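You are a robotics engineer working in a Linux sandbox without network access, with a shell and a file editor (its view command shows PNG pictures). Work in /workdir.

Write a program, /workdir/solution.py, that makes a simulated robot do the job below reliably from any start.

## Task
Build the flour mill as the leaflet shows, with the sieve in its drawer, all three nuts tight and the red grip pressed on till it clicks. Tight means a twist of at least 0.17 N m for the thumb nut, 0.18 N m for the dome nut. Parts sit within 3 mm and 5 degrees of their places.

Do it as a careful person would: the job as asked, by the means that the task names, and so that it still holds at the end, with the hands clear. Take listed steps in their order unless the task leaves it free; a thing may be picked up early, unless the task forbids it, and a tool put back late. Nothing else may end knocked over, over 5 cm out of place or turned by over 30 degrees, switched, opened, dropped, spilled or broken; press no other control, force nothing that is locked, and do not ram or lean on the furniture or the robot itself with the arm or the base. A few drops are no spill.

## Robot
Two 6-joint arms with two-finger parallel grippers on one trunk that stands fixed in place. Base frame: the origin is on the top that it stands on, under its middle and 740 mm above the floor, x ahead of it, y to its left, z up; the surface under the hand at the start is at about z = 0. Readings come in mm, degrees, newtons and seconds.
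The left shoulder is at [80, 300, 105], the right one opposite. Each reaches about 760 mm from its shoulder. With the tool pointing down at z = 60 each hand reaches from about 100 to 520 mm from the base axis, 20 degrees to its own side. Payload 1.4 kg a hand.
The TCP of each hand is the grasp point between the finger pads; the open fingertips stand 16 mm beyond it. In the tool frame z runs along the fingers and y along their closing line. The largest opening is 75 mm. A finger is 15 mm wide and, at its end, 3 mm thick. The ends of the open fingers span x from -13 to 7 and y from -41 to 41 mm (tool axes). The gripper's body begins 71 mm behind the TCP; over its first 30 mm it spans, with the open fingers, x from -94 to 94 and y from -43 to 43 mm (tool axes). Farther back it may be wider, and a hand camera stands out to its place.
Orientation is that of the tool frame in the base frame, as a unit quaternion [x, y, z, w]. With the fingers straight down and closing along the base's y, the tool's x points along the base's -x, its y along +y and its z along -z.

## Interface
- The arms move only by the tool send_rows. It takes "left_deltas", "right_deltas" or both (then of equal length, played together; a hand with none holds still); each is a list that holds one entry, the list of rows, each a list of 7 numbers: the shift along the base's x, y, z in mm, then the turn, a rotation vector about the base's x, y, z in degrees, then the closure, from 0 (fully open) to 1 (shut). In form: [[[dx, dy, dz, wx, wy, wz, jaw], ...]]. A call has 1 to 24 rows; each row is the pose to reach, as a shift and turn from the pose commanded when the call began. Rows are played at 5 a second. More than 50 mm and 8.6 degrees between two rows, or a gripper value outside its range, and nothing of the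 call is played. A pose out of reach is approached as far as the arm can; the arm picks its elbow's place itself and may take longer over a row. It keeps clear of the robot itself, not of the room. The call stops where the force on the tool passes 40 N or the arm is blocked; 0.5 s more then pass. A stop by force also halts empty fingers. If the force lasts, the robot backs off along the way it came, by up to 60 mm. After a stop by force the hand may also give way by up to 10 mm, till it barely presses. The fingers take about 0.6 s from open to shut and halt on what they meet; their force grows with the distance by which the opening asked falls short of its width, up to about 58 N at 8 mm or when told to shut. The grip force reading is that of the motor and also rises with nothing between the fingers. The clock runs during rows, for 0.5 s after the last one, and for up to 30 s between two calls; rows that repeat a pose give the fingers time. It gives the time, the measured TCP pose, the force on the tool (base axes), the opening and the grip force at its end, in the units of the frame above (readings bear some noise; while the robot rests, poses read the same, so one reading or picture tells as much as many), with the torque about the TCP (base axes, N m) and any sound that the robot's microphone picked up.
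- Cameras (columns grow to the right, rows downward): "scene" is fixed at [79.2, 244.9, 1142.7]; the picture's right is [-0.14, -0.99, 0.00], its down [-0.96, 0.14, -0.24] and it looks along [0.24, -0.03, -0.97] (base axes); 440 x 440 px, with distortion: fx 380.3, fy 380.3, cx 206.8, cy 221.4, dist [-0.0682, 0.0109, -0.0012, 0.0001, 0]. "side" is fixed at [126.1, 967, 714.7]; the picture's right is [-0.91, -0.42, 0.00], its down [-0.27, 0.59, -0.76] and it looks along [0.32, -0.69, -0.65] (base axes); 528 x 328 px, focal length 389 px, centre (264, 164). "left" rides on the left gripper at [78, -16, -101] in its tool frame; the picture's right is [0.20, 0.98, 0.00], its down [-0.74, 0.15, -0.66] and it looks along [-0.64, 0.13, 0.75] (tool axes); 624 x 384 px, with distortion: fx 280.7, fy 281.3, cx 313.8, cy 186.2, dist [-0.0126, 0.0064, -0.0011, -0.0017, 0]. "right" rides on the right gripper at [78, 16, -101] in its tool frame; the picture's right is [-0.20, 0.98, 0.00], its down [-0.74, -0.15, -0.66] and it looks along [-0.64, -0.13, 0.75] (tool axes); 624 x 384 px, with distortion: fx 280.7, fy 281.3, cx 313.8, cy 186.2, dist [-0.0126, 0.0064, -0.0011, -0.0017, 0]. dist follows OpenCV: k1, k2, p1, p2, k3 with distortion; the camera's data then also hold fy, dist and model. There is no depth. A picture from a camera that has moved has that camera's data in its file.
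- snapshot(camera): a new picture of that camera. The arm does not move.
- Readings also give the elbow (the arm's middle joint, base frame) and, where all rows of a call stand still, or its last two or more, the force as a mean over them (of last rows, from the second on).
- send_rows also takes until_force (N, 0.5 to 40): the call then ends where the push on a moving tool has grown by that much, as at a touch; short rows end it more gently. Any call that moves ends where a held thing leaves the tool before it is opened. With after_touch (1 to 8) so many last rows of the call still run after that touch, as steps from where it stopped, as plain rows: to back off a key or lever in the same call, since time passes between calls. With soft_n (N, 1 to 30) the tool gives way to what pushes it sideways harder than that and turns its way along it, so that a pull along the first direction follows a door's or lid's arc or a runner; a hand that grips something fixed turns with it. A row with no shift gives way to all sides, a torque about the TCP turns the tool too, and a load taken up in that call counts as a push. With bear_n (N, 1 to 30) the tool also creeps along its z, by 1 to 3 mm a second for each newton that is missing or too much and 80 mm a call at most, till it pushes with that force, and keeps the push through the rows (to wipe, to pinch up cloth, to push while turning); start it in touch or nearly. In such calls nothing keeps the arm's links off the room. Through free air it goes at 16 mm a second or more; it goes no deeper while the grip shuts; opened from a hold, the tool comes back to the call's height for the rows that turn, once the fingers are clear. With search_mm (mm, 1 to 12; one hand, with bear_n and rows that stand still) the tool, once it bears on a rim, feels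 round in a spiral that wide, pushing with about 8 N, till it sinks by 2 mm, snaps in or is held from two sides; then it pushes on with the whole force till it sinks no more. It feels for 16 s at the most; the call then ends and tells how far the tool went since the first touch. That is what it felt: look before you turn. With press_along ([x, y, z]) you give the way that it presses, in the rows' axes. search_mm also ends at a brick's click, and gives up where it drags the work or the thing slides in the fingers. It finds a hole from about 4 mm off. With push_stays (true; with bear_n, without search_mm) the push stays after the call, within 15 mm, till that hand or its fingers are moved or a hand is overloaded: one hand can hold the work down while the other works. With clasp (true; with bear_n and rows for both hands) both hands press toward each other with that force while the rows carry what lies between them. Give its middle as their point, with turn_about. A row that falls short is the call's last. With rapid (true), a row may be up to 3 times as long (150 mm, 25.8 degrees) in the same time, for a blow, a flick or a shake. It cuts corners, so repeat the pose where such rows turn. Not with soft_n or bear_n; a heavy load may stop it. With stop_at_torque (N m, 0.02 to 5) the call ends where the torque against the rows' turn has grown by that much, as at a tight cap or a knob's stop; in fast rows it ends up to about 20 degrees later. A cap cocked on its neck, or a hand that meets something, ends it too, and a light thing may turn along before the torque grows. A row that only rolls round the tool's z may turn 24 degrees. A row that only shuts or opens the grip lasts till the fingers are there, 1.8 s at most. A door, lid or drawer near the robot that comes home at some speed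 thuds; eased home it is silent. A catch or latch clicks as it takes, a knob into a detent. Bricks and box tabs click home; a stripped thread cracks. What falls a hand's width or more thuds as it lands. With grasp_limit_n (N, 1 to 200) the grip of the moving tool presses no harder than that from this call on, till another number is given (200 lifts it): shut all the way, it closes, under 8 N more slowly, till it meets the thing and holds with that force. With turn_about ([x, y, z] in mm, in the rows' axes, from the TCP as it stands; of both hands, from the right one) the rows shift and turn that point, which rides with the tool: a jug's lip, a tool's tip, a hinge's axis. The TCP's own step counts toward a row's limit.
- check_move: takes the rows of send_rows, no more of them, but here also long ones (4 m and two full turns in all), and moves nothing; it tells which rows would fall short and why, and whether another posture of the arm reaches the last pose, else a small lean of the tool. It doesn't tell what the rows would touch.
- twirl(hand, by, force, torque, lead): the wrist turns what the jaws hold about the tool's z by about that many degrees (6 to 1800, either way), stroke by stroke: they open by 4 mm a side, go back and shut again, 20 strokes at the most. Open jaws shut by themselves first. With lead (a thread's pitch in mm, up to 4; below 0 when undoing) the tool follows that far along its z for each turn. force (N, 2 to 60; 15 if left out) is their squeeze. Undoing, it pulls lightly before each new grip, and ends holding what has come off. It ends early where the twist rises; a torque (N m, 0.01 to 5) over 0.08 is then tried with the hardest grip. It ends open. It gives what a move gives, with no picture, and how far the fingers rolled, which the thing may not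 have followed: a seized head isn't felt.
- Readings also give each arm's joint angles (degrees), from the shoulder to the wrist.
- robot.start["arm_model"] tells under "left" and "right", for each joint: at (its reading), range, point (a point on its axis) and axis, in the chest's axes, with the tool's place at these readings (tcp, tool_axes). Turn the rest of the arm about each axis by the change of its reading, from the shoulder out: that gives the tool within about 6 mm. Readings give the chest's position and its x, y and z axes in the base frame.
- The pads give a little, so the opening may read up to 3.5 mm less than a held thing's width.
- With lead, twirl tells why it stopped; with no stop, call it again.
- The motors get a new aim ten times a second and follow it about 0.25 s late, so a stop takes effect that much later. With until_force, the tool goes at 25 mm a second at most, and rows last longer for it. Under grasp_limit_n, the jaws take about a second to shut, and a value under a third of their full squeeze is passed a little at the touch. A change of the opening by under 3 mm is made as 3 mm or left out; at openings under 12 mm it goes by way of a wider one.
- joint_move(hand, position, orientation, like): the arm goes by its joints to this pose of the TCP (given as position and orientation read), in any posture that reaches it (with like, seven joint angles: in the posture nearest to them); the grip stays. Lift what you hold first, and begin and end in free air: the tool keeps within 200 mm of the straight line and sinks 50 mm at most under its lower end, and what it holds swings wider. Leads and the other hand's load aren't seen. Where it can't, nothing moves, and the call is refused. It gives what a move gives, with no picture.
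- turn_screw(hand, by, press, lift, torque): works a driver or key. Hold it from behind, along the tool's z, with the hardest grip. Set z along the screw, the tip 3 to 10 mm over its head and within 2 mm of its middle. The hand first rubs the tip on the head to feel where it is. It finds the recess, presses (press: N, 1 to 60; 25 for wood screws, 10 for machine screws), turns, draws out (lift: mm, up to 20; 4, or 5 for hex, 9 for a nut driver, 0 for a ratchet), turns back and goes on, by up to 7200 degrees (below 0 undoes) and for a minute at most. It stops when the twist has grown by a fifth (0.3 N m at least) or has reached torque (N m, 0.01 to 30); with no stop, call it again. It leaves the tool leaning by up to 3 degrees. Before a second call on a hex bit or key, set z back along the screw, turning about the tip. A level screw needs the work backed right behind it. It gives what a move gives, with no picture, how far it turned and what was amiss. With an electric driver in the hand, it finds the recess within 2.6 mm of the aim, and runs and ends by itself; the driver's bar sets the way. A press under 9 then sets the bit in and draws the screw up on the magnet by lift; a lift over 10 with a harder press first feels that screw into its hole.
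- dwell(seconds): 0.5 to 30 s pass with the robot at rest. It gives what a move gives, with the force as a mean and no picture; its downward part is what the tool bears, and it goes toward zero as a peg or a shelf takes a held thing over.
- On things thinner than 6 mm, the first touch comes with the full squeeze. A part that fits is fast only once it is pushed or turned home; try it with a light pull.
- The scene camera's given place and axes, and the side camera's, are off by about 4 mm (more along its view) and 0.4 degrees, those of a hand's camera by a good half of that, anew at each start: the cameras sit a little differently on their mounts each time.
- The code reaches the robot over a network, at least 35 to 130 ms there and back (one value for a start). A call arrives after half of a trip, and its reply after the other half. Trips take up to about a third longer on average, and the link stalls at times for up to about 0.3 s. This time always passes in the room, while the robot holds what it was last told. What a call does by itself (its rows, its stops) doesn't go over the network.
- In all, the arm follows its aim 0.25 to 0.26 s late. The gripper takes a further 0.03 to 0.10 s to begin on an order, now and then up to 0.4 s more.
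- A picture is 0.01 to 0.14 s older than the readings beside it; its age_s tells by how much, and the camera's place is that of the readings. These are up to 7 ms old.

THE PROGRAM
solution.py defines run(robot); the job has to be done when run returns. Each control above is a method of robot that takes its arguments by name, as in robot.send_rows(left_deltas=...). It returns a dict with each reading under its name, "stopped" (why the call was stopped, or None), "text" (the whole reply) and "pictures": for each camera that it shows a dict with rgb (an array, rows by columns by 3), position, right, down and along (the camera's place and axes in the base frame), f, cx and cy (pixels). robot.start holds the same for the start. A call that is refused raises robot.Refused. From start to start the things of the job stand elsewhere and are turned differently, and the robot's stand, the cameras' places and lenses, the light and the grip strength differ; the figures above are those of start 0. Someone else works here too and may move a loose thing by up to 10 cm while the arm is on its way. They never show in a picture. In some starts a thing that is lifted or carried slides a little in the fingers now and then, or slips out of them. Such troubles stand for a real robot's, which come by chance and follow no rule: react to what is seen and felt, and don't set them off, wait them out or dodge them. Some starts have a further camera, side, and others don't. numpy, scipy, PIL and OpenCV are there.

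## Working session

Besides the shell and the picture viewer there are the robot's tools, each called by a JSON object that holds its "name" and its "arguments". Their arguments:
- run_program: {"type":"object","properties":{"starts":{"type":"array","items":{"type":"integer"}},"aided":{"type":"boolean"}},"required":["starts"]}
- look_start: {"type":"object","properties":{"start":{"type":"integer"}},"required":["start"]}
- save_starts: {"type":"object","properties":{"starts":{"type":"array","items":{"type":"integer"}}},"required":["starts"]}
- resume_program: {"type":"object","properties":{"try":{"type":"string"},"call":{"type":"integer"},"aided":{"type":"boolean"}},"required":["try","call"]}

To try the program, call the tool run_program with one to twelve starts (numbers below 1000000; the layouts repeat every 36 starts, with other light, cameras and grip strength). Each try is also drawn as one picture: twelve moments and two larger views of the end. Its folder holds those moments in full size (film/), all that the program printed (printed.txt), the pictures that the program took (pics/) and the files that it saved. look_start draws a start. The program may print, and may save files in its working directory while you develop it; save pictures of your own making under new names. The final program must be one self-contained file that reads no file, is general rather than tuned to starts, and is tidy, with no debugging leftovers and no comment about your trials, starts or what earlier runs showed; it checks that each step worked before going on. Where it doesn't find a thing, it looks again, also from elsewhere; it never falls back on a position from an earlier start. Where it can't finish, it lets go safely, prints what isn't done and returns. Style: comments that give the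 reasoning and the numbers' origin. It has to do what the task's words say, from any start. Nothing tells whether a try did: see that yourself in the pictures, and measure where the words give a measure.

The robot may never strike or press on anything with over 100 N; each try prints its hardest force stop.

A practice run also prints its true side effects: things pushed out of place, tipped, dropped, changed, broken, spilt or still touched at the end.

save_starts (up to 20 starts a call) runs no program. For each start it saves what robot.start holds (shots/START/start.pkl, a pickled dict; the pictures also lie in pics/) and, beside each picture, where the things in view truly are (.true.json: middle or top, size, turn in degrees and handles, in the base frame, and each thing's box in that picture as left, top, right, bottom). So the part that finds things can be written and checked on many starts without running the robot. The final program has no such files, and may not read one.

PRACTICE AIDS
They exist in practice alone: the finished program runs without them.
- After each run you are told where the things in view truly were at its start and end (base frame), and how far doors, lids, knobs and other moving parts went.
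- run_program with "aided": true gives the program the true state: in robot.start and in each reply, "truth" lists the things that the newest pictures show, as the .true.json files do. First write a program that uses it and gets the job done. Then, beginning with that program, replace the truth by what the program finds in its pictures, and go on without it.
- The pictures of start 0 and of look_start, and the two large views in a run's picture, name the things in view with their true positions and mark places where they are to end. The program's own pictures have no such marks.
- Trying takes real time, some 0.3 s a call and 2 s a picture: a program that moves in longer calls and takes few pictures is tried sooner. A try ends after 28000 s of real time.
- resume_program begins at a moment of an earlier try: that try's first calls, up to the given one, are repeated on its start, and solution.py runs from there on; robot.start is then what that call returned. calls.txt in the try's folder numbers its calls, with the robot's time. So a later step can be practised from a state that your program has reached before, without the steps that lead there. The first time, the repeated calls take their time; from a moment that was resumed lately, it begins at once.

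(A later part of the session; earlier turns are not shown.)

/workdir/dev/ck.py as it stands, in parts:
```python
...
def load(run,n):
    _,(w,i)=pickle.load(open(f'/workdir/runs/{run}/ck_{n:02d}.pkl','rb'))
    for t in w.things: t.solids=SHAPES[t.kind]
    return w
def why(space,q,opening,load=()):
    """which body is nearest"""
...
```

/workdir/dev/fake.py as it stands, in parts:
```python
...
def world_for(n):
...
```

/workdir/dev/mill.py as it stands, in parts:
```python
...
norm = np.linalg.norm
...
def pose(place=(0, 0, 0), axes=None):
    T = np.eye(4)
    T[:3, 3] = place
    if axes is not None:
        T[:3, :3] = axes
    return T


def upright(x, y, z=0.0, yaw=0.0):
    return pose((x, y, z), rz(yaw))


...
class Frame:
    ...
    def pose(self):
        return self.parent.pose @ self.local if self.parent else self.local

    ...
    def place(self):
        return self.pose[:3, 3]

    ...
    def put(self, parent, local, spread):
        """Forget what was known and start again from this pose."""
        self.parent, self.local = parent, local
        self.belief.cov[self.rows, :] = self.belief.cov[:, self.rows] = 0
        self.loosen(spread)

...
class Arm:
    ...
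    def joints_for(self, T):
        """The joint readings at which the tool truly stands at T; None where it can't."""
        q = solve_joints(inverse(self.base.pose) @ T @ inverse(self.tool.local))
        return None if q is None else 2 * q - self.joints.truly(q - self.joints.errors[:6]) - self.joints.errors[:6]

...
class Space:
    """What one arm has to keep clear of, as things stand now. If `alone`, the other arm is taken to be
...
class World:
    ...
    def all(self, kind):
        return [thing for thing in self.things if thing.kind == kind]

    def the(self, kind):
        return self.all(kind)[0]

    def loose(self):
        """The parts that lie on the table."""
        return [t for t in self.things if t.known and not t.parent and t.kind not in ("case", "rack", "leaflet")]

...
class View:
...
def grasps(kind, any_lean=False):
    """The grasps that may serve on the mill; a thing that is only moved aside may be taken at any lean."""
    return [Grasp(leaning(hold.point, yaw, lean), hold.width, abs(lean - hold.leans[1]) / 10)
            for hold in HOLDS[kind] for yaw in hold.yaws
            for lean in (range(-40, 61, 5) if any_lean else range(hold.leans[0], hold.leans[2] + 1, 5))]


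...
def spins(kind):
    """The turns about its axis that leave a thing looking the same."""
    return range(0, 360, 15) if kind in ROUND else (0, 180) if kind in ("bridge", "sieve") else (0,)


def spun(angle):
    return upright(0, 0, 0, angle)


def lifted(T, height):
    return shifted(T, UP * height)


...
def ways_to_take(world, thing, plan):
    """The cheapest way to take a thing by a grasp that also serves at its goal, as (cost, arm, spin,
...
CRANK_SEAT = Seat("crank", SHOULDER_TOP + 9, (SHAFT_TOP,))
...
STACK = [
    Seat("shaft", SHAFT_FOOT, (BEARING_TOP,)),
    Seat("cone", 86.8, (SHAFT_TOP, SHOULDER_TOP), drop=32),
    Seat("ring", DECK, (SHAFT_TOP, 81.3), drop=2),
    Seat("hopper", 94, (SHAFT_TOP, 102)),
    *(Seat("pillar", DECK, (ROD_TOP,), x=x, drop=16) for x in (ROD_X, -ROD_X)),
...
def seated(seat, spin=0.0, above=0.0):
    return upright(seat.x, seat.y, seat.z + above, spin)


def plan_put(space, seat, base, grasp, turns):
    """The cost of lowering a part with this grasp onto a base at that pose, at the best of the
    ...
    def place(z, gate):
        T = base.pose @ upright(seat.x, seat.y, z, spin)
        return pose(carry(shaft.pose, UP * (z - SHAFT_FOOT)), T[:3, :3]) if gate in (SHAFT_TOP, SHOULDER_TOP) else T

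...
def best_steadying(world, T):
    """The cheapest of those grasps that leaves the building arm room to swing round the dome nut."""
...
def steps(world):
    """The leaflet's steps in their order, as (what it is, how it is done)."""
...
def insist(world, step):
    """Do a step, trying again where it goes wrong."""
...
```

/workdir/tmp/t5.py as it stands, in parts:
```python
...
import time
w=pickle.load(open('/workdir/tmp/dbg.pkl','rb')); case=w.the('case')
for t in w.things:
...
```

```bash
cd /workdir; cat src/p50_arm.py src/p80_fit.py
```

```text
# ----------------------------------------------------------------------------
# Moving an arm. Poses here are true poses as far as the belief knows them;
# they are turned into the robot's own terms only when rows are sent.
# ----------------------------------------------------------------------------


class Trouble(Exception):
    """A step did not work; it may be tried again."""


class Lost(Trouble):
    """A thing is not where it was believed to be."""

    def __init__(self, thing, how="is not where it was"):
        super().__init__(f"the {thing.kind} {how}")
        self.thing = thing


STIFFNESS = np.radians([80, 80, 80, 10, 10, 10])  # N m a degree, from pressing on the table
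WEIGHTS = {"ring": 2.7, "drawer": 1.7, "crank": 1.2, "hopper": 1.0, "shaft": 1.0}  # N, as the arm feels them
SLACK = np.array([0.6, 0.6, 0.6, 0.17, 0.17, 0.17])  # what the arm's error model leaves unexplained


def lookout(azimuth, roll):
    """Joint readings with the hand 225 mm up and drawn in, from where its camera overlooks the table."""
    return np.array([azimuth, -8, 88, 85, 0, roll], float)


PARKED = {"left": lookout(62, -100), "right": lookout(-60, 100)}


def straining(q, point, force):
    """Joint aims so far beyond q that a point of the tool, if it is stopped, bears with just this force.
    Aiming along the force instead would push sideways too, as the wrist gives more than the arm."""
    tool, points, axes = linkage(q)
    torques = np.cross(axes, carry(tool, point) - points) @ force / 1000
    return np.clip(q + torques / STIFFNESS, JOINT_LOW, JOINT_HIGH)


def read_pose(reply, side):
    return pose(reply[side + "_position"], Rotation.from_quat(reply[side + "_orientation"]).as_matrix())


class Arm:
    def __init__(self, world, side):
        self.world, self.side, belief = world, side, world.belief
        start = world.robot.start
        self.origin = pose(ARM_BASE[side])
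        self.aim = self.read = read_pose(start, side)  # commanded and measured pose, in the robot's terms
        self.base = Frame(belief, None, self.origin, [5, 5, 5, 1, 1, 0.3])
        self.joints = Joints(belief, self.base)
        self.joints.set(solve_joints(inverse(self.origin) @ self.read))
        self.tool = Frame(belief, self.joints, np.eye(4), SLACK)
        self.mount = inverse(self.read) @ Picture(start["pictures"][side]).reported
        self.eye = Frame(belief, self.tool, self.mount, [1.4, 1.4, 3.2, 0.2, 0.2, 0.2])
        self.opening = self.width = float(start[side + "_gripper_width"])  # asked and measured
        self.force, self.torque = np.zeros(3), np.zeros(3)
        self.held, self.clasp = None, 0.0  # the thing in the fingers and their width on it

    @property
    def pose(self):
        return self.tool.pose

    def note(self, read):
        """Take in a new reading. The farther the arm went, the less the old slack tells of the new."""
        q = solve_joints(inverse(self.origin) @ read)
        if q is None:
            return
        way = norm(q - self.joints.read)
        self.read = read
        self.joints.set(q)
        if way > 0.1:
            keep, cov, rows = math.exp(-way / 20), self.world.belief.cov, self.tool.rows
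            cov[rows, :] *= keep
            cov[:, rows] *= keep
            self.tool.local = nudged(np.eye(4), keep * difference(self.tool.local, np.eye(4)))
            self.tool.loosen(SLACK * math.sqrt(1 - keep * keep))
            self.joints.loosen([0.004 * math.sqrt(way)] * 6 + [0] * 6)

    def joints_for(self, T):
        """The joint readings at which the tool truly stands at T; None where it can't."""
        q = solve_joints(inverse(self.base.pose) @ T @ inverse(self.tool.local))
        return None if q is None else 2 * q - self.joints.truly(q - self.joints.errors[:6]) - self.joints.errors[:6]

    def load(self):
        return [(body_of(t.kind), inverse(self.pose) @ t.pose) for t in self.world.things if t.rides_on(self.tool)]

    def keeps_level(self):
        return len(self.load()) > 1

    def radial(self, place):
        return bearing(place - self.origin[:3, 3])

    def command(self, q):
        return self.origin @ linkage(q)[0]

    def rows(self, aims, openings):
        return [[*(T[:3, 3] - self.aim[:3, 3]).tolist(), *turn_vector(T[:3, :3] @ self.aim[:3, :3].T).tolist(),
                 float(np.clip(1 - opening / FULL_OPENING, 0, 1))] for T, opening in zip(aims, openings)]

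    def send(self, aims, openings=None, **options):
        """Play rows; returns why they stopped early, if they did."""
        openings = openings or [self.opening] * len(aims)
        for i in range(0, len(aims), 24):
            part = slice(i, i + 24)
            reply = self.world.call("send_rows", **{self.side + "_deltas": [self.rows(aims[part], openings[part])]},
                                    **options)
            stopped = reply["stopped"] or next((key for key in reply if "out of reach" in key), None)
            self.aim, self.opening = aims[part][-1], openings[part][-1]
            if stopped:
                self.aim = self.read  # a stop sets the robot's command to where the tool is
            if self.held and self.opening == 0 and self.width < self.clasp - max(1.0, self.clasp / 3):
                thing, self.held = self.held, None
                thing.hand_to(None)
                thing.known = False
                raise Lost(thing, "has slipped out of the fingers")
            if stopped:
                return stopped
        return None

    def grip(self, opening, **options):
        self.send([self.aim], [opening], **options)
        return self.width

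    def release(self, play):
        """Open by so much a side. First the strain is taken off the arm, or the freed hand would spring."""
        self.held = None
        self.glide(self.read, 6)
        self.grip(opened(self.width, play))

    def follow(self, corners, step=30.0, turn=6.0):
        """Go through these joint readings, straight between them in joint space."""
        way = [solve_joints(inverse(self.origin) @ self.aim)]
        for goal in corners:
            probe = [self.command(q) for q in np.linspace(way[-1], goal, 9)]
            moves = np.array([difference(b, a) for a, b in zip(probe, probe[1:])])
            n = int(8.3 * max(norm(moves[:, :3], axis=1).max() / step, norm(moves[:, 3:], axis=1).max() / turn)) + 1
            way += list(np.linspace(way[-1], goal, n + 1)[1:])
        # Stretched out, the soft arm swings with a period of about a second: it is eased in and out.
        n = len(way) - 1
        marks = np.unique(np.r_[0.4, np.arange(1, n), n - np.array([1.45, 0.6, 0.3, 0.1, 0])].clip(0.4))
        aims = [self.command(np.array([np.interp(mark, range(n + 1), q) for q in np.transpose(way)])) for mark in marks]
        return self.send(aims + aims[-1:])

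    def go(self, goal):
        """To these joint readings, round whatever is in the way."""
        pace = (30, 6) if self.held else (45, 8)
        stopped = self.follow(map(self.laden, Space(self).route(goal, self.world.random)), *pace)
        if stopped:
            raise Trouble(f"the {self.side} arm was stopped on its way: {stopped}")

    def travel(self, T):
        self.go(self.reachable(T))

    def park(self):
        if norm(self.joints.read - PARKED[self.side]) > 8:
            self.go(PARKED[self.side])

    def reachable(self, T):
        q = self.joints_for(T)
        if joint_room(q) < 0.3:
            raise Trouble("out of reach")
        return q

    def aim_for(self, T):
        return self.command(self.reachable(T))

    def laden(self, q):
        """The joint aims that bring the arm to q in spite of its load's weight."""
        if not self.held:
            return q
        middle = carry(self.held.local, body_of(self.held.kind).middle)
        return straining(q, middle, UP * WEIGHTS.get(self.held.kind, 0.0))

    def strain(self):
        """How far the command lies beyond the tool, but for what the load's weight explains."""
        return (self.aim - self.command(self.laden(self.joints.read)))[:3, 3]

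    def line_to(self, aim, step, start=None):
        start = self.aim if start is None else start
        move = difference(aim, start)
        n = int(max(norm(move[:3]) / step, norm(move[3:]) / 4.0)) + 1
        return [between(start, aim, k / n) for k in range(1, n + 1)]

    def move(self, T, step=15.0, **options):
        """Straight to the true pose T."""
        return self.glide(self.command(self.laden(self.reachable(T))), step, **options)

    def withdraw(self, height):
        """Up from where the fingers are; at the end of the arm's reach also back along them."""
        back = -unit(self.pose[:3, 2] * (1, 1, 0))
        for share, slope in itertools.product((1.0, 0.6, 0.3), (0.0, 0.4, 1.0)):
            T = shifted(self.pose, (UP + back * slope) * height * share)
            if joint_room(self.joints_for(T)) > 0.5:
                return self.move(T)
        return None

    def push(self, T, step=15.0, **options):
        """Move the command by as much as the tool is short of T, keeping the lag that friction gives."""
        want = self.aim_for(T)
        aim = pose(self.aim[:3, 3] + want[:3, 3] - self.read[:3, 3],
                   want[:3, :3] @ self.read[:3, :3].T @ self.aim[:3, :3])
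        return self.glide(aim, step, **options)

    def pressing(self, aim, point, force):
        q = solve_joints(inverse(self.origin) @ aim)
        if q is None:
            raise Trouble("out of reach")
        return self.command(straining(q, point, force))

    def glide(self, aim, step, **options):
        aims = self.line_to(aim, step)
        return self.send(aims + aims[-1:], **options)


def between(T0, T1, t):
    return nudged(T0, difference(T1, T0) * t)
# ----------------------------------------------------------------------------
# Lowering parts into their places.
# ----------------------------------------------------------------------------

# A seat: the height of a part's foot when it is home and its place there, in the frame of what it goes
# on; the heights at which that foot meets something that it has to slip over or into; how far above
# the seat it may be let go; and for a nut how far it has to be screwed down, and the thread's pitch.
Seat = collections.namedtuple("Seat", "kind z gates x y on drop thread pitch", defaults=(0, 0, "case", 0, 0, 0))
SHAFT_FOOT = 64.8
SHAFT_TOP, SHOULDER_TOP = SHAFT_FOOT + SHAFT_LENGTH, SHAFT_FOOT + 103
SIEVE_SEAT = Seat("sieve", 24, (46,), y=-8.5, on="drawer", drop=14)
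CRANK_SEAT = Seat("crank", SHOULDER_TOP + 9, (SHAFT_TOP,))
DOME_SEAT = Seat("dome nut", SHOULDER_TOP + 20, (SHAFT_TOP,), thread=8, pitch=1.25)
GRIP_SEAT = Seat("grip", 9, (CRANK_PIN_TOP,), x=CRANK_PIN_X, on="crank", thread=2)
DROOP = pose(UP, ry(8))  # till it is clamped, the crank's weight tips it in the play of its hole
NUT_SEATS = [Seat("thumb nut", 156, (ROD_TOP,), x=x, thread=6, pitch=1.0) for x in (ROD_X, -ROD_X)]
STACK = [
    Seat("shaft", SHAFT_FOOT, (BEARING_TOP,)),
    Seat("cone", 86.8, (SHAFT_TOP, SHOULDER_TOP), drop=32),
    Seat("ring", DECK, (SHAFT_TOP, 81.3), drop=2),
    Seat("hopper", 94, (SHAFT_TOP, 102)),
    *(Seat("pillar", DECK, (ROD_TOP,), x=x, drop=16) for x in (ROD_X, -ROD_X)),
    Seat("bridge", 146, (SHAFT_TOP, ROD_TOP)),
    *NUT_SEATS,
    Seat("bush", 147, (SHAFT_TOP, SHOULDER_TOP, 156)),
    Seat("spacer", SHOULDER_TOP, (SHAFT_TOP,)),
    CRANK_SEAT, DOME_SEAT, GRIP_SEAT,
]


def seated(seat, spin=0.0, above=0.0):
    return upright(seat.x, seat.y, seat.z + above, spin)


def plan_put(space, seat, base, grasp, turns):
    """The cost of lowering a part with this grasp onto a base at that pose, at the best of the
    (cost, spin) turns; then that spin and the height of letting go."""
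    if seat is CRANK_SEAT and abs(grasp.pose[0, 3]) > CRANK_PIN_X / 2:  # held by its pin, it sags
        return math.inf, None, None
    T, top = base @ seated(seat, 0, seat.thread), seat.gates[0] - seat.z - seat.thread + 16
    heights = np.r_[np.arange(top, seat.drop + 8, -16), np.arange(seat.drop, -1, -2 if seat.drop < 30 else -4)]
    choices = [(cost + joint_cost(space.arm, [lifted(T @ spun(spin) @ grasp.pose, h) for h in (top, 0)])[0], spin)
               for cost, spin in turns]
    lowest, leeway = {}, space.arm.world.leeway + 3 * bool(space.arm.held)  # a grasp never turns out quite as planned

    def extra(spin):
        best, least = math.inf, 15.0
        for h in heights:
            # Seated, the fingertips are close over the part below: judge from 3 mm higher.
            q = space.arm.joints_for(lifted(T @ spun(spin) @ grasp.pose, h + 3))
            least = min(least, space.gap(q, opened(grasp.width, 3)) + leeway if q is not None else 0)
            if gap_cost(least) == math.inf:
                break
            if h <= seat.drop and gap_cost(least) + h / 6 < best:
                best, lowest[spin] = gap_cost(least) + h / 6, h
        return best

    cost, spin = cheapest(choices, extra)
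    return cost, spin, lowest.get(spin)


def feel_in(arm, point, along, width, twist=0.0):
    """Bear on with this light force and sweep a spiral across it: a part goes in where it passes its hole.
    The joints' friction takes up the first 3 mm or so of the spiral's radius."""
    centre, about = arm.aim, carry(arm.aim, point)
    across = np.linalg.svd(along[None])[2][1:]
    aims = []
    for k in range(int(22 * width)):
        aim = turned(centre, UP * twist * math.sin(k / 2), about)
        aims.append(arm.pressing(shifted(aim, heading(45 * k)[:2] @ across * (1.5 + k / 4)), point, along))
    arm.send([between(centre, aims[0], 0.5), *aims, arm.pressing(centre, point, along)])


def lower(arm, thing, seat, spin, release):
    """Thread the held part down to its seat, or to so far above it."""
    world = arm.world
    base, shaft = world.the(seat.on), world.the("shaft")
    end, guides = seat.z + seat.thread + release, [base]
    if SHAFT_TOP in seat.gates:  # the shaft leans by up to a degree in the play of its bearing
        shaft.put(base, seated(STACK[0]), [0.2, 0.2, 0.3, 0.7, 0.7, 0])
        guides.append(shaft)

    def place(z, gate):
        T = base.pose @ upright(seat.x, seat.y, z, spin)
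        return pose(carry(shaft.pose, UP * (z - SHAFT_FOOT)), T[:3, :3]) if gate in (SHAFT_TOP, SHOULDER_TOP) else T

    def goal(z, gate):
        return place(z, gate) @ inverse(thing.local)

    def look(*wanted):
        thing.loosen([0.1, 0.1, 0.1, 0.3, 0.3, 0.2])
        world.look(arm, thing, *wanted)
        return any(world.seen[guide] is not False for guide in wanted)

    def enter(gate):
        """A part that stands on the rim sinks by 2 or 3 mm too, as the fingers and the wrist give."""
        passed = max(gate - 6, (gate + end) / 2 - 0.5)
        for attempt in range(3):
            if threaded(world, thing, seat, passed):
                return True
            if attempt:
                arm.move(goal(gate + 6, gate), step=6)
            elif not descend(gate + 5, gate):
                return False
            look(*guides[:1 + (gate == SHAFT_TOP)])
            # A picture is least sure along its line of sight, so further attempts aim nearer and farther.
            aside = unit((thing.pose - arm.eye.pose)[:3, 3] * (1, 1, 0)) * (0, 1.0, -1.0)[attempt]
            settle(arm, shifted(goal(gate + 2.5, gate), aside), thing.local[:3, 3], 0.6, 1.5)
            world.note("aligned", difference(thing.pose, place(gate, gate)))
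            over, sunk = arm.aim, lifted(arm.aim, -4.5 - min(9, gate - end + 2))
            arm.glide(sunk, 1.5)
            world.note("sank to", difference(thing.pose, place(gate, gate)))
            if not threaded(world, thing, seat, passed):
                arm.send(arm.line_to(over, 5) + arm.line_to(lifted(over, -3), 1.5, over))  # the rim has led it aside
                feel_in(arm, thing.local[:3, 3], -3 * UP, 1 + attempt / 3, 0 if thing.kind in ROUND else 2)
                arm.glide(sunk, 2)
                world.note("felt", difference(thing.pose, place(gate, gate)))
        return threaded(world, thing, seat, passed)

    def descend(z, gate):
        """Step by step, since the joints' friction would set off a stop by force that is fine enough.
        If something is in the way, the soft arm bears on it with about half a newton for each mm."""
        for _ in range(10):
            height = carry(inverse(base.pose), thing.place)[2]
            if height < z + 2 or arm.strain()[2] < -12:
                break
            arm.push(goal(max(z, height - 20), gate), step=7)
        return threaded(world, thing, seat, z + 4.5)

    if not threaded(world, thing, seat, seat.gates[0]):
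        arm.travel(goal(seat.gates[0] + 16, None))
        if not look(*guides):
            arm.tool.loosen(3 * SLACK)
            if not look(*guides):
                raise Lost(base)
        settle(arm, goal(seat.gates[0] + 10, seat.gates[0]), thing.local[:3, 3], 4, 5, tries=2)
    entered = all(map(enter, seat.gates))
    if entered and descend(end + 1, seat.gates[-1]):
        short = (goal(end, seat.gates[-1]) - arm.pose)[2, 3]
        arm.glide(lifted(arm.aim, short - (0 if release else 3)), 3)
        look(base)
        world.note("end", difference(thing.pose, place(end, seat.gates[-1])))
        if norm((thing.pose - place(end, seat.gates[-1]))[:2, 3]) < (8 if thing.kind in ROUND else 4.5):
            return
    elif entered and seat.drop and world.leeway:  # it binds in the fingers again; let go, it slides down by itself
        return
    arm.move(lifted(arm.pose, 10), step=5)
    arm.move(goal(seat.gates[0] + 16, None), step=8)
    thing.loosen([1, 1, 1, 3, 3, 1])
    arm.tool.loosen(2 * SLACK)
    raise Trouble(f"the {thing.kind} does not go on")


def threaded(world, thing, seat, below):
    """Is the part over its seat, with its foot below that height?"""
    T = inverse(world.the(seat.on).pose) @ thing.pose
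    x, y, z = T[:3, 3]
    if thing.kind in TWO_FOLD:  # such a wide part may be down at one end only
        z += 50 * math.sin(math.radians(lean_of(T)))
    return math.hypot(x - seat.x, y - seat.y) < 8 and seat.z - 12 < z < below


def let_go(arm, thing, seat, spin):
    """Open the fingers and look at the part: tells whether it is down on its seat, or on its thread."""
    world = arm.world
    base = world.the(seat.on)
    thing.hand_to(base)
    left, rest = thing.local, seated(seat, spin, seat.thread)
    arm.release(4)

    def expect():
        thing.known = True
        if seat is CRANK_SEAT:
            thing.put(base, rest @ DROOP, [1.5, 1.5, 0.7, 2, 2, 4])
        else:
            play = 1.2 if seat.gates == (SHAFT_TOP,) else 0.4
            thing.put(base, rest, [play, play, 1.2, 0.7, 0.7, 0 if thing.kind in ROUND else 1.0])

    expect()
    seen = False
    for height in (10, max(25, seat.gates[0] - left[2, 3])):
        arm.withdraw(height)
        seen = seen or world.look(arm, thing, base) or world.seen[thing]
    off = difference(thing.local, rest)
    world.note("seated", seen, off)
    if not seen and search(world, thing):
        raise Trouble(f"the {thing.kind} has fallen off")
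    if not seen:  # it was on its way down and is not on the table: its neighbours hide it
        expect()
        return True
    return off[2] < 4 if seat is CRANK_SEAT else off[2] < 2.6 and norm(off[3:5]) < 4


def bring(world, thing, seat, turns=None):
    """Take a part and lower it to its seat at one of the (cost, spin) turns. Returns the arm and spin."""
    base = world.the(seat.on)
    turns = turns or [(0, spin) for spin in spins(thing.kind)]

    def plan(space, grasp):
        return plan_put(space, seat, base.pose, grasp, turns)[0]

    arm = world.holder(thing)
    if threaded(world, thing, seat, seat.gates[0]):  # an earlier attempt has left it part way down
        if not arm:
            (cost, arm, spin, grasp), _ = ways_to_take(world, thing, lambda *_: 0)
            if cost == math.inf:
                raise Trouble(f"neither hand gets at the {thing.kind}")
            take_hold(arm, thing, grasp, spin)
        spin, release = yaw_of(inverse(base.pose) @ thing.pose), seat.drop
        spin = spin - wrap(spin, 180) if thing.kind in TWO_FOLD else spin
    else:
        arm = fetch(world, thing, plan)
        cost, spin, release = plan_put(Space(arm, [thing]), seat, base.pose, grasp_of(arm), turns)
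        if cost == math.inf:
            raise Trouble(f"the {thing.kind} has shifted too far in the fingers")
    try:
        lower(arm, thing, seat, spin, release)
    except Lost as lost:
        if lost.thing is not thing or not threaded(world, thing, seat, seat.gates[0] + 20):
            raise  # else it may only have slid down to where it belongs
    return arm, spin


def fit_part(world, thing, seat, turns=None):
    arm, spin = bring(world, thing, seat, turns)
    if not let_go(arm, thing, seat, spin):
        raise Trouble(f"the {thing.kind} is not down")
```

```bash
cd /workdir; cat src/p87_crank.py src/p90_site.py; cat dev/ck.py
```

```text
# ----------------------------------------------------------------------------
# The crank. The shaft turns along with the dome nut, so the other hand holds
# the crank's pin meanwhile.
# ----------------------------------------------------------------------------


def pin_poses(T, grasp):
    """The hand's poses at the pin of a crank that is level at T or droops from there, and over it."""
    return [lifted(T @ tip @ grasp.pose, height) for tip in (np.eye(4), DROOP) for height in (0, 38)]


def steadying(world, T):
    """(cost, grasp) choices for the helping hand on the pin of a crank at T, judged by the joints and
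    by how far the hand stays beyond the shaft, as seen from the building arm."""
    away = heading(world.builder.radial(T[:3, 3]))
    for lean, yaw in itertools.product(range(35, 80, 10), range(0, 360, 15)):
        point = np.array([CRANK_PIN_X, 0, 12.0]) + heading(yaw) * lean / 9  # a flat hand takes it deeper
        grasp = Grasp(leaning(point, yaw, lean), 8.0, 0)
        palm = (carry(T @ grasp.pose, (0, 0, -110)) - T[:3, 3])[:2]
        if abs(wrap(yaw + yaw_of(T) - world.helper.radial(T[:3, 3]))) < 70 and norm(palm) > 85:
            cost = joint_cost(world.helper, pin_poses(T, grasp))[0]
            yield cost + max(0, 80 - palm @ away[:2]) / 20 + lean / 40, grasp


def best_steadying(world, T):
    """The cheapest of those grasps that leaves the building arm room to swing round the dome nut."""
    builder, helper, without = world.builder, world.helper, [world.the("crank"), world.the("dome nut")]
    space = Space(helper, without, alone=True)
    nut = T[:3, 3] + UP * (DOME_SEAT.z - CRANK_SEAT.z + NUT_HOLD + 4)
    swing = [builder.joints_for(leaning(nut, builder.radial(nut) + spin, 40)) for spin in (-50, -25, 0, 25, 50)]

    def extra(grasp):
        qs = [helper.joints_for(at) for at in pin_poses(T, grasp)]
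        cost = gap_cost(min(space.gap(q, 24) for q in qs))
        if cost < math.inf:
            beside = Space(builder, without, other_at=qs[0])
            cost += (math.inf, math.inf, math.inf, 6, 2, 0)[sum(joint_room(q) > 3 and beside.gap(q, 37) > 9 for q in swing)]
        return cost

    return cheapest(sorted(steadying(world, T), key=lambda choice: choice[0])[:30], extra)


def fit_crank(world):
    """It goes on where the helping hand can get at it, and clear of the rods, which it would droop on."""
    case = world.the("case")
    turns = [(best_steadying(world, case.pose @ seated(CRANK_SEAT, spin))[0], spin)
             for spin in range(0, 360, 10) if abs(wrap(spin, 180)) > 35]
    turns = sorted(turn for turn in turns if turn[0] < math.inf)[:10]
    world.note("crank turns", np.array(turns).T)
    if not turns:
        raise Trouble("the other hand would not get at the crank")
    fit_part(world, world.the("crank"), CRANK_SEAT, turns)


def tighten_dome_nut(world):
    builder, helper = world.builder, world.helper
    case, crank, nut = world.the("case"), world.the("crank"), world.the("dome nut")
    builder.park()
    level = seated(CRANK_SEAT, yaw_of(crank.local))
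    cost, grasp = best_steadying(world, case.pose @ level)
    if grasp is None:
        raise Trouble("the other hand can't get at the crank")
    world.note("steady", cost, round(180 - lean_of(grasp.pose)), round(yaw_of(crank.pose @ grasp.pose)))
    reach_for(helper, crank, grasp, 0, (20, 8))
    if not 4 < helper.grip(0) < 11:
        raise Trouble("the fingers missed the crank's pin")
    # Tipped, the crank bites on the shaft and keeps that from turning.
    helper.glide(lifted(helper.aim, -6), 3)
    hold, raised = inverse(crank.pose) @ helper.pose, []

    def attend(left):
        """The nut would jam on the tipped crank's high side, so for the last turns the crank is held
        level, and pushed toward the shaft instead."""
        if left < 4 and not raised:
            raised.append(seated(CRANK_SEAT, yaw_of(crank.local)))
            T = case.pose @ raised[0]
            helper.move(T @ hold, step=3)
            settle(helper, T @ hold, UP * FINGER_TIP, 3, 1.5, tries=2)
            helper.glide(shifted(helper.aim, -4 * T[:3, 0]), 3)
            crank.put(case, raised[0], [1, 1, 0.5, 2, 2, 2])

    screw_down(builder, nut, DOME_SEAT, attend)
    helper.release(6)
    helper.withdraw(35)
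    crank.loosen([0.5, 0.5, 0.5, 0.5, 3, 4])
    seen = world.look(helper, crank)
    world.note("crank", seen, difference(crank.local, seated(CRANK_SEAT, yaw_of(crank.local)))[3:], crank.local[:3, 3], nut.local[:3, 3])
    builder.withdraw(30)
    helper.park()
    if abs(crank.local[2, 0]) > math.sin(math.radians(4)):  # half of its droop when it is loose
        raise Trouble("the crank is not clamped level")


def point_crank(world):
    """The leaflet shows the crank along the bridge, to the right. The tight nut turns it there."""
    arm, case, crank = world.builder, world.the("case"), world.the("crank")
    if abs(yaw_of(crank.local)) < 2.5:
        return
    spanner = Spanner(arm, world.the("dome nut"))
    spanner.approach()
    for _ in range(10):
        crank.put(case, seated(CRANK_SEAT, yaw_of(crank.local)), [0.8, 0.8, 0.5, 1, 1, 8])
        world.look(arm, crank, case)
        off = wrap(yaw_of(crank.local) - 160) + 160  # only a small overshoot is turned back
        world.note("crank at", round(off, 1), world.seen[crank])
        if abs(off) < 2.5:
            arm.withdraw(30)
            return
        spanner.line_up()
        turn, _ = spanner.twist(min(off, spanner.first - spanner.last))
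        crank.local = spun(-turn) @ crank.local
    raise Trouble("the crank does not turn")


def fit_grip(world):
    crank, grip = world.the("crank"), world.the("grip")
    arm, spin = bring(world, grip, GRIP_SEAT)
    aim, point = arm.aim_for(crank.pose @ seated(GRIP_SEAT, spin) @ inverse(grip.local)), grip.local[:3, 3]
    world.heard, clicked = "", False
    for force in (12, 18, 24, 30, 35):  # push fits take 6 to 30 N
        if arm.held and not clicked:
            arm.glide(arm.pressing(aim, point, -UP * force), 6)
            clicked = "snap" in world.heard or "click" in world.heard
    world.note("heard", world.heard)
    arm.glide(aim, 8)
    let_go(arm, grip, GRIP_SEAT._replace(thread=0), spin)
    if not clicked and grip.local[2, 3] > GRIP_SEAT.z + 0.8:
        raise Trouble("the grip has not clicked")
# ----------------------------------------------------------------------------
# The building site. The case is slid to where the arms reach all of the work,
# and loose parts are taken out of its way and out of the drawer's lane.
# ----------------------------------------------------------------------------

LANE = Body([box(-64, 64, -235, -75, 0, 60, "lane")], 12.0)
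MILL = Body(SHAPES["case"][:2] + [box(-68, 68, -44, 44, DECK, ROD_TOP, "mill"), box(-62, 62, -90, 62, 0, 62, "mill"),
                                  tube(14, 0, ROD_TOP, 212, "mill")], 10.0)
# The case's turn against the building arm's line of sight. The bridge can be put on only with the rods
# within 55 degrees of that line, and the hand with the ring passes a rod only beyond 30 degrees.
FACINGS = {218: 0, 322: 0, 142: 1.5, 38: 2.5}


def on_the_way(T, goal, shift, turn):
    """The case's pose with these shares of the shift and of the turn to the goal done."""
    return upright(*(T + shift * (goal - T))[:2, 3], 0, yaw_of(T) + turn * wrap(yaw_of(goal) - yaw_of(T)))


def sweep(T, goal):
    """Poses that cover the case's way; its turn lags, as the fingers slip."""
    steps = int(max(norm((goal - T)[:2, 3]) / 25, abs(wrap(yaw_of(goal) - yaw_of(T))) / 12)) + 1
    return [on_the_way(T, goal, min(1.0, k / steps * lead), k / steps)
            for k in range(1, steps + 1) for lead in (1.0, 1.6)]


def site_cost(world, T):
    """What the arms' reach says of building the mill at T."""
    far, across = (norm((T - arm.origin)[:2, 3]) for arm in (world.builder, world.helper))
    facing = yaw_of(T) - world.builder.radial(T[:3, 3])
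    off, cost = min((abs(wrap(facing - best)), cost) for best, cost in FACINGS.items())
    if not (290 < far < 450 and across < 770 and T[0, 3] > 270 and 30 < abs(wrap(facing, 180)) < 57):
        return math.inf
    return cost + max(0, off - 8) ** 2 / 25 + (max(0, 315 - far, far - 415, (across - 680) / 2) / 15) ** 2


def plan_site(world):
    """The best pose for the case, and the loose things that are in the way there."""
    case, drawer = world.the("case"), world.the("drawer")
    start = case.pose
    loose = world.loose()
    fixed = [(body_of(t.kind), t.pose) for t in world.all("leaflet") + world.all("rack") if t.known]
    bodies = [(body_of(t.kind), t.pose) for t in loose] + fixed + world.obstacles + world.clutter
    outlines = [np.unique(p[p[:, 2] < 80, :2].round(), axis=0) for p in (carry(T, b.points) for b, T in bodies)]
    owner = np.repeat(np.minimum(np.arange(len(bodies)), len(loose)), [len(points) for points in outlines])
    points = np.vstack(outlines)
    near = norm(points - start[:2, 3], axis=1) < 440
    points, owner = points[near], owner[near]

    def gaps(T, middle, half):
        """Of each outline point from a rectangle in the frame T."""
        return (np.abs((points - T[:2, 3]) @ T[:2, :2] - middle) - half).max(1)

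    least = np.minimum(8, gaps(start, 0, 75) - 2)
    goals = [(0, start)]
    for dx, dy in itertools.product(range(-160, 161, 16), repeat=2):
        x, y = start[:2, 3] + (dx, dy)
        radial = world.builder.radial(np.array([x, y, 0]))
        for yaw in [yaw_of(start)] + [radial + facing + off for facing in FACINGS for off in (0, 7, -7)]:
            goals.append((4 + math.hypot(dx, dy) / 40 + abs(wrap(yaw - yaw_of(start))) / 40, upright(x, y, 0, yaw)))
    blockers = {}

    def extra(n):
        T = goals[n][1]
        in_lane = owner[gaps(T, (0, -152), (62, 77)) < (8 if n else 4)]
        if len(loose) in in_lane:
            return math.inf
        swept = [owner[gaps(on, 0, 75) < least] for on in sweep(start, T)] if n else []
        blocking = set(np.concatenate([in_lane[in_lane != loose.index(drawer)], *swept]))
        if len(loose) in blocking:
            return math.inf
        blockers[n] = [loose[k] for k in sorted(blocking)]
        return sum(3 + body_of(thing.kind).reach / 30 for thing in blockers[n])

    def lane_cost(n):
        space = Space(world.builder, [case, drawer, *blockers[n]], [(body_of("case"), goals[n][1])], alone=True)
        return cheapest([(g.cost, g) for g in grasps("drawer")], lambda g: plan_lane(space, goals[n][1], g))[0]

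    choices = [(cost + site_cost(world, T), n) for n, (cost, T) in enumerate(goals)]
    choices = sorted((cost + extra(n), n) for cost, n in choices if cost < math.inf)
    cost, n = cheapest(choices[:60], lane_cost)
    if n is None:
        raise Trouble("no place to build the mill")
    world.note("site", round(cost, 1), start[:2, 3], round(yaw_of(start)), "to", goals[n][1][:2, 3], round(yaw_of(goals[n][1])), [t.kind for t in blockers[n]])
    return goals[n][1] if n else None, blockers[n]


def drag_case(arm, goal, sense):
    """The case weighs more than a hand may lift, so the hand only takes half of the weight, which
    halves the friction. It is turned in that sense till the fingers have slipped too far round."""
    world, case, level = arm.world, arm.held, arm.aim[2, 3]
    arm.glide(lifted(arm.aim, 26), 10)  # the arm gives about 0.45 N for each mm
    for _ in range(10):
        miss, turn = (goal - case.pose)[:3, 3] * (1, 1, 0), wrap(yaw_of(goal) - yaw_of(case.pose))
        slip = sense * wrap(yaw_of(inverse(case.pose) @ arm.pose), 180)
        world.note("case", miss, round(turn), round(slip))
        n, centre = int(max(norm(miss) / 8, abs(turn) / 3)) + 1, carry(arm.read, case.local[:3, 3])
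        aims = [shifted(turned(arm.aim, UP * turn * k / n, centre), miss * k / n) for k in range(1, min(n, 11) + 1)]
        aims = list(itertools.takewhile(lambda T: joint_room(solve_joints(inverse(arm.origin) @ T)) > 2, aims))
        if norm(miss) < 8 and abs(turn) < 3 or slip > 30 or not aims:
            break
        arm.send(aims + aims[-1:])
        case.loosen([1.5, 1.5, 1.5, 2, 2, 2 + min(abs(turn), 33) / 4])
        world.look(arm, case)
    arm.glide(pose((*arm.read[:2, 3], level), arm.read[:3, :3]), 10)


def shift_case(world, goal):
    """Slide the case toward the goal pose, as far as one grasp allows."""
    case = world.the("case")
    sense = np.sign(wrap(yaw_of(goal) - yaw_of(case.pose)))

    def reach(space, grasp):
        """The share of the way that the hand can go; it has to turn a third more than the case."""
        for share in np.linspace(0, 1.3, 14):
            T = on_the_way(case.pose, goal, min(share, 1), share) @ grasp.pose
            cost, qs = joint_cost(space.arm, [T, lifted(T, 30)])
            if cost == math.inf or space.gap(qs[0], FULL_OPENING) < 4:
                return share - 0.1
        return 1.3

    def way(arm):
        space = Space(arm, [case], alone=True)
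        shares = [(reach(space, g), g) for g in grasps("case")]
        # The slip should bring the rod toward the middle between the fingers.
        choices = [(14 - 10 * share + sense * wrap(yaw_of(g.pose), 180) / 24, g) for share, g in shares if share > 0]
        cost, _, choice = best_pick(space, "case", case.pose, choices)
        return cost + 2 * (arm is not world.builder), arm, choice and choice[1]

    _, arm, grasp = min(map(way, world.arms.values()), key=lambda choice: choice[0])
    if grasp is None:
        raise Trouble("neither hand gets at the case")
    world.other(arm).park()
    reach_for(arm, case, grasp, 0, (25, 10))
    shut_on(arm, case, grasp)
    with contextlib.suppress(Lost):  # if the fingers slip off, the case just stays where it has got to
        drag_case(arm, goal, sense)
    arm.release(FULL_OPENING)
    case.known = True
    lay(case, case.pose, 4, 5)
    seen = world.look(arm, case)
    arm.withdraw(60)
    if not world.look(arm, case) and not seen:
        raise Lost(case)


def hemmed_in(world, site):
    """The parts that can be taken up now, but not once the mill stands there."""
    def takeable(thing, mill):
        for any_lean, arm in itertools.product((False, True), world.arms.values()):
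            space = Space(arm, [world.the("case"), *world.loose()], [mill], alone=True)
            if any(plan_pick(space, thing.kind, thing.pose, grasp)[0] < 6
                   for grasp in sorted(grasps(thing.kind, any_lean), key=lambda g: g.cost)):
                return True
        return False

    return [thing for thing in world.loose() if thing.kind != "drawer" and norm(thing.place - site[:3, 3]) < 260
            and not fallen(thing) and not takeable(thing, (MILL, site)) and takeable(thing, (body_of("case"), world.the("case").pose))]


def make_site(world):
    case, moved = world.the("case"), set()
    for _ in range(16):
        goal, blockers = plan_site(world)
        site = case.pose if goal is None else goal
        blockers = blockers or [thing for thing in hemmed_in(world, site) if thing not in moved]
        if blockers:
            thing, way = blockers[0], [] if goal is None else [(body_of("case"), T) for T in sweep(case.pose, goal)]
            wanted = easy_grasps(thing)
            if thing.kind == "drawer":
                space = Space(world.builder, [case, *blockers], alone=True)
                wanted = [grasp for grasp in grasps("drawer") if plan_lane(space, site, grasp) < 4]
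            relay(world, thing, wanted, way + [(LANE, site)] * (thing.kind != "drawer"))
            moved.add(thing)
        elif goal is not None:
            shift_case(world, goal)
        else:
            return
    raise Trouble("the case does not get to its place")
"""load a checkpoint's world"""
import sys,pickle; sys.path.insert(0,'/workdir/dev')
import mill; from mill import *
np.set_printoptions(precision=1,suppress=True,linewidth=170)
World.note=lambda s,*a:print('   ',*a)
def load(run,n):
    _,(w,i)=pickle.load(open(f'/workdir/runs/{run}/ck_{n:02d}.pkl','rb'))
    for t in w.things: t.solids=SHAPES[t.kind]
    return w
def why(space,q,opening,load=()):
    """which body is nearest"""
    out=[]; bodies=space.bodies; names=[]
    w=space.arm.world
    for b,T in bodies:
        names.append(next((t.kind for t in w.things if t.known and body_of(t.kind) is b),b.solids[0].colour))
    q=space.arm.joints.truly(q); T=space.base@linkage(q)[0]; links=link_points(space.base,q)
    for nm,body,at in [('palm',PALM,T),('fingers',fingers_body(round(opening)),T)]:
        out+=[(round(body.gap(at,b,B,30)-4*(body is PALM),1),nm,n) for (b,B),n in zip(bodies,names)]
        out.append((round(carry(at,body.points)[:,2].min(),1),nm,'table'))
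    own=np.vstack([space.base[:3,3]-np.outer((0,35,70),UP),links[:9]]); hand=carry(T,PALM.points[::3])
    out+=[(round((cdist(hand,own)-OWN_ROOM).min(),1),'palm','own'),(round(cdist(hand,space.links).min()-LINK_RADIUS-10,1),'palm','otherarm'),(round(cdist(links,space.links).min()-2*LINK_RADIUS-10,1),'links','otherarm')]
    out+=[(round(b.distance(carry(inverse(B),links),30+LINK_RADIUS)-LINK_RADIUS,1),'links',n) for (b,B),n in zip(bodies,names)]
    return [(float(a),b,c) for a,b,c in sorted(out)[:3]]
```

```bash
cd /workdir; export PYTHONPATH=$PYTHONPATH:/workdir/tmp:/workdir/dev:/workdir/src OMP_NUM_THREADS=1
cat > tmp/d24.py <<'E'
from fake import *
from ck import why
World.note=lambda s,*a:None
w=world_for(24)
for name,step in list(steps(w))[1:]:
    if name=='the ring': break
    insist(w,step)
print([(t.kind,t.place[:2].round().tolist()) for t in w.things if t.known and not t.parent])
w.robot=None; w.cam=None; pickle.dump(w,open('/workdir/tmp/dbg24.pkl','wb'))
E
timeout 300 python tmp/d24.py &
cat > tmp/c32.py <<'E'
from ck import *
w=pickle.load(open('/workdir/tmp/dbg.pkl','rb'))
case=w.the('case')
for t in w.loose(): t.known=False
for seat in STACK[:STACK.index(CRANK_SEAT)]:
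    th=[t for t in w.all(seat.kind) if t.parent is not case][0]; th.put(case,seated(seat),np.ones(6)); th.known=True
import time
for (x,y,yaw) in [(344,414,-112),(336,407,-121),(320,400,-121)]:
    case.local=upright(x,y,0,yaw); 
    print(x,y,yaw,'across',norm((case.pose-w.helper.origin)[:2,3]).round())
    t0=time.time()
    H={spin:best_steadying(w, case.pose @ seated(CRANK_SEAT, spin))[0] for spin in range(-40,130,10)}
    print(' helper',{k:round(float(v),1) for k,v in H.items() if v<99},time.time()-t0)
    sp=Space(w.builder,[w.the('crank')],alone=True)
    B={spin:min(g.cost+plan_put(sp,CRANK_SEAT,case.pose,g,[(0,spin)])[0] for g in grasps('crank')) for spin in range(-40,130,10)}
    print(' builder',{k:round(float(v),1) for k,v in B.items() if v<99})
E
timeout 300 python tmp/c32.py; wait
```

```text
[('leaflet', [528.0, 35.0]), ('leaflet', [528.0, -625.0]), ('case', [315.0, 60.0]), ('rack', [288.0, -108.0]), ('ring', [123.0, 50.0]), ('hopper', [489.0, -236.0]), ('bridge', [186.0, 192.0]), ('thumb nut', [337.0, -202.0]), ('thumb nut', [403.0, -177.0]), ('bush', [451.0, 72.0]), ('spacer', [488.0, 21.0]), ('crank', [519.0, 299.0]), ('dome nut', [386.0, -286.0]), ('grip', [147.0, -59.0])]
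Traceback (most recent call last):
  File "/workdir/tmp/c32.py", line 6, in <module>
    th=[t for t in w.all(seat.kind) if t.parent is not case][0]; th.put(case,seated(seat),np.ones(6)); th.known=True
       ~~~~~~~~~~~~~~~~~~~~~~~~~~~~~~~~~~~~~~~~~~~~~~~~~~~~~^^^
IndexError: list index out of range
```

```bash
cd /workdir; export PYTHONPATH=$PYTHONPATH:/workdir/tmp:/workdir/dev:/workdir/src OMP_NUM_THREADS=1
sed -i 's/for seat in STACK\[:STACK.index(CRANK_SEAT)\]:/for seat in STACK[1:STACK.index(CRANK_SEAT)]:/' tmp/c32.py
timeout 300 python tmp/c32.py &
cat > tmp/e24.py <<'E'
from ck import *
w=pickle.load(open('/workdir/tmp/dbg24.pkl','rb'))
th=w.the('ring'); seat=STACK[2]; turns=[(0,s) for s in spins('ring')]
(cost,arm,spin,g),wanted=ways_to_take(w,th,lambda sp,g:plan_put(sp,seat,w.the('case').pose,g,turns)[0])
sp=Space(arm); print('start',arm.joints.read,why(sp,arm.joints.read,arm.width))
for h in (0,35,48,60,100,140):
    q=arm.joints_for(lifted(th.pose@spun(spin)@g.pose,h)); print(h,q,why(sp,q,75) if q is not None else None)
E
timeout 300 python tmp/e24.py; wait
```

```text
start [-38.8  -7.5  93.7  54.6 -12.5 -15.2] [(17.2, 'fingers', 'shaft'), (26.0, 'palm', 'bridge'), (26.0, 'palm', 'bush')]
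0 [-94.3 -27.8 156.2  12.5  35.1  35.8] [(4.9, 'fingers', 'robot'), (7.7, 'fingers', 'ring'), (8.2, 'links', 'room')]
35 [-94.3 -31.7 149.5  23.1  35.1  35.8] [(8.1, 'links', 'room'), (15.1, 'fingers', 'robot'), (18.1, 'fingers', 'ring')]
48 [-94.3 -32.6 146.8  26.6  35.1  35.8] [(8.3, 'links', 'room'), (18.2, 'links', 'robot'), (23.4, 'fingers', 'robot')]
60 [-94.3 -33.1 144.3  29.7  35.1  35.8] [(8.4, 'links', 'room'), (18.2, 'links', 'robot'), (24.9, 'fingers', 'robot')]
100 [-94.3 -33.7 135.4  39.2  35.1  35.8] [(8.5, 'links', 'room'), (18.2, 'links', 'robot'), (24.7, 'fingers', 'robot')]
140 [-94.3 -32.7 125.9  47.7  35.1  35.8] [(8.3, 'links', 'room'), (18.2, 'links', 'robot'), (24.5, 'fingers', 'robot')]
344 414 -112 across 768.0
 helper {-10: 18.1, 0: 17.8, 10: 17.6, 20: 12.3, 30: 16.9, 40: 16.5} 1.2936620712280273
 builder {-40: 3.0, -30: 3.7, -20: 2.7, -10: 3.7, 0: 3.2, 10: 3.9, 20: 3.8, 30: 5.2, 50: 6.6, 60: 5.0, 70: 3.4, 80: 4.3, 90: 3.2, 100: 3.7, 110: 2.7, 120: 3.3}
336 407 -121 across 759.0
 helper {0: 17.9, 10: 16.5, 20: 16.3, 30: 12.0, 40: 11.7, 50: 11.3} 1.198171854019165
 builder {-40: 2.9, -30: 3.6, -20: 2.8, -10: 3.5, 0: 3.1, 10: 3.8, 20: 3.6, 30: 4.0, 40: 5.4, 60: 6.9, 70: 4.1, 80: 4.4, 90: 3.3, 100: 3.9, 110: 2.8, 120: 3.4}
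320 400 -121 across 747.0
 helper {0: 16.7, 10: 16.4, 20: 16.3, 30: 12.0, 40: 11.7, 50: 11.3, 60: 10.9} 1.2366032600402832
 builder {-40: 2.9, -30: 3.6, -20: 2.8, -10: 3.5, 0: 3.1, 10: 3.8, 20: 3.6, 30: 4.2, 40: 5.7, 60: 7.2, 70: 4.3, 80: 4.4, 90: 3.3, 100: 3.9, 110: 2.8, 120: 3.5}
```

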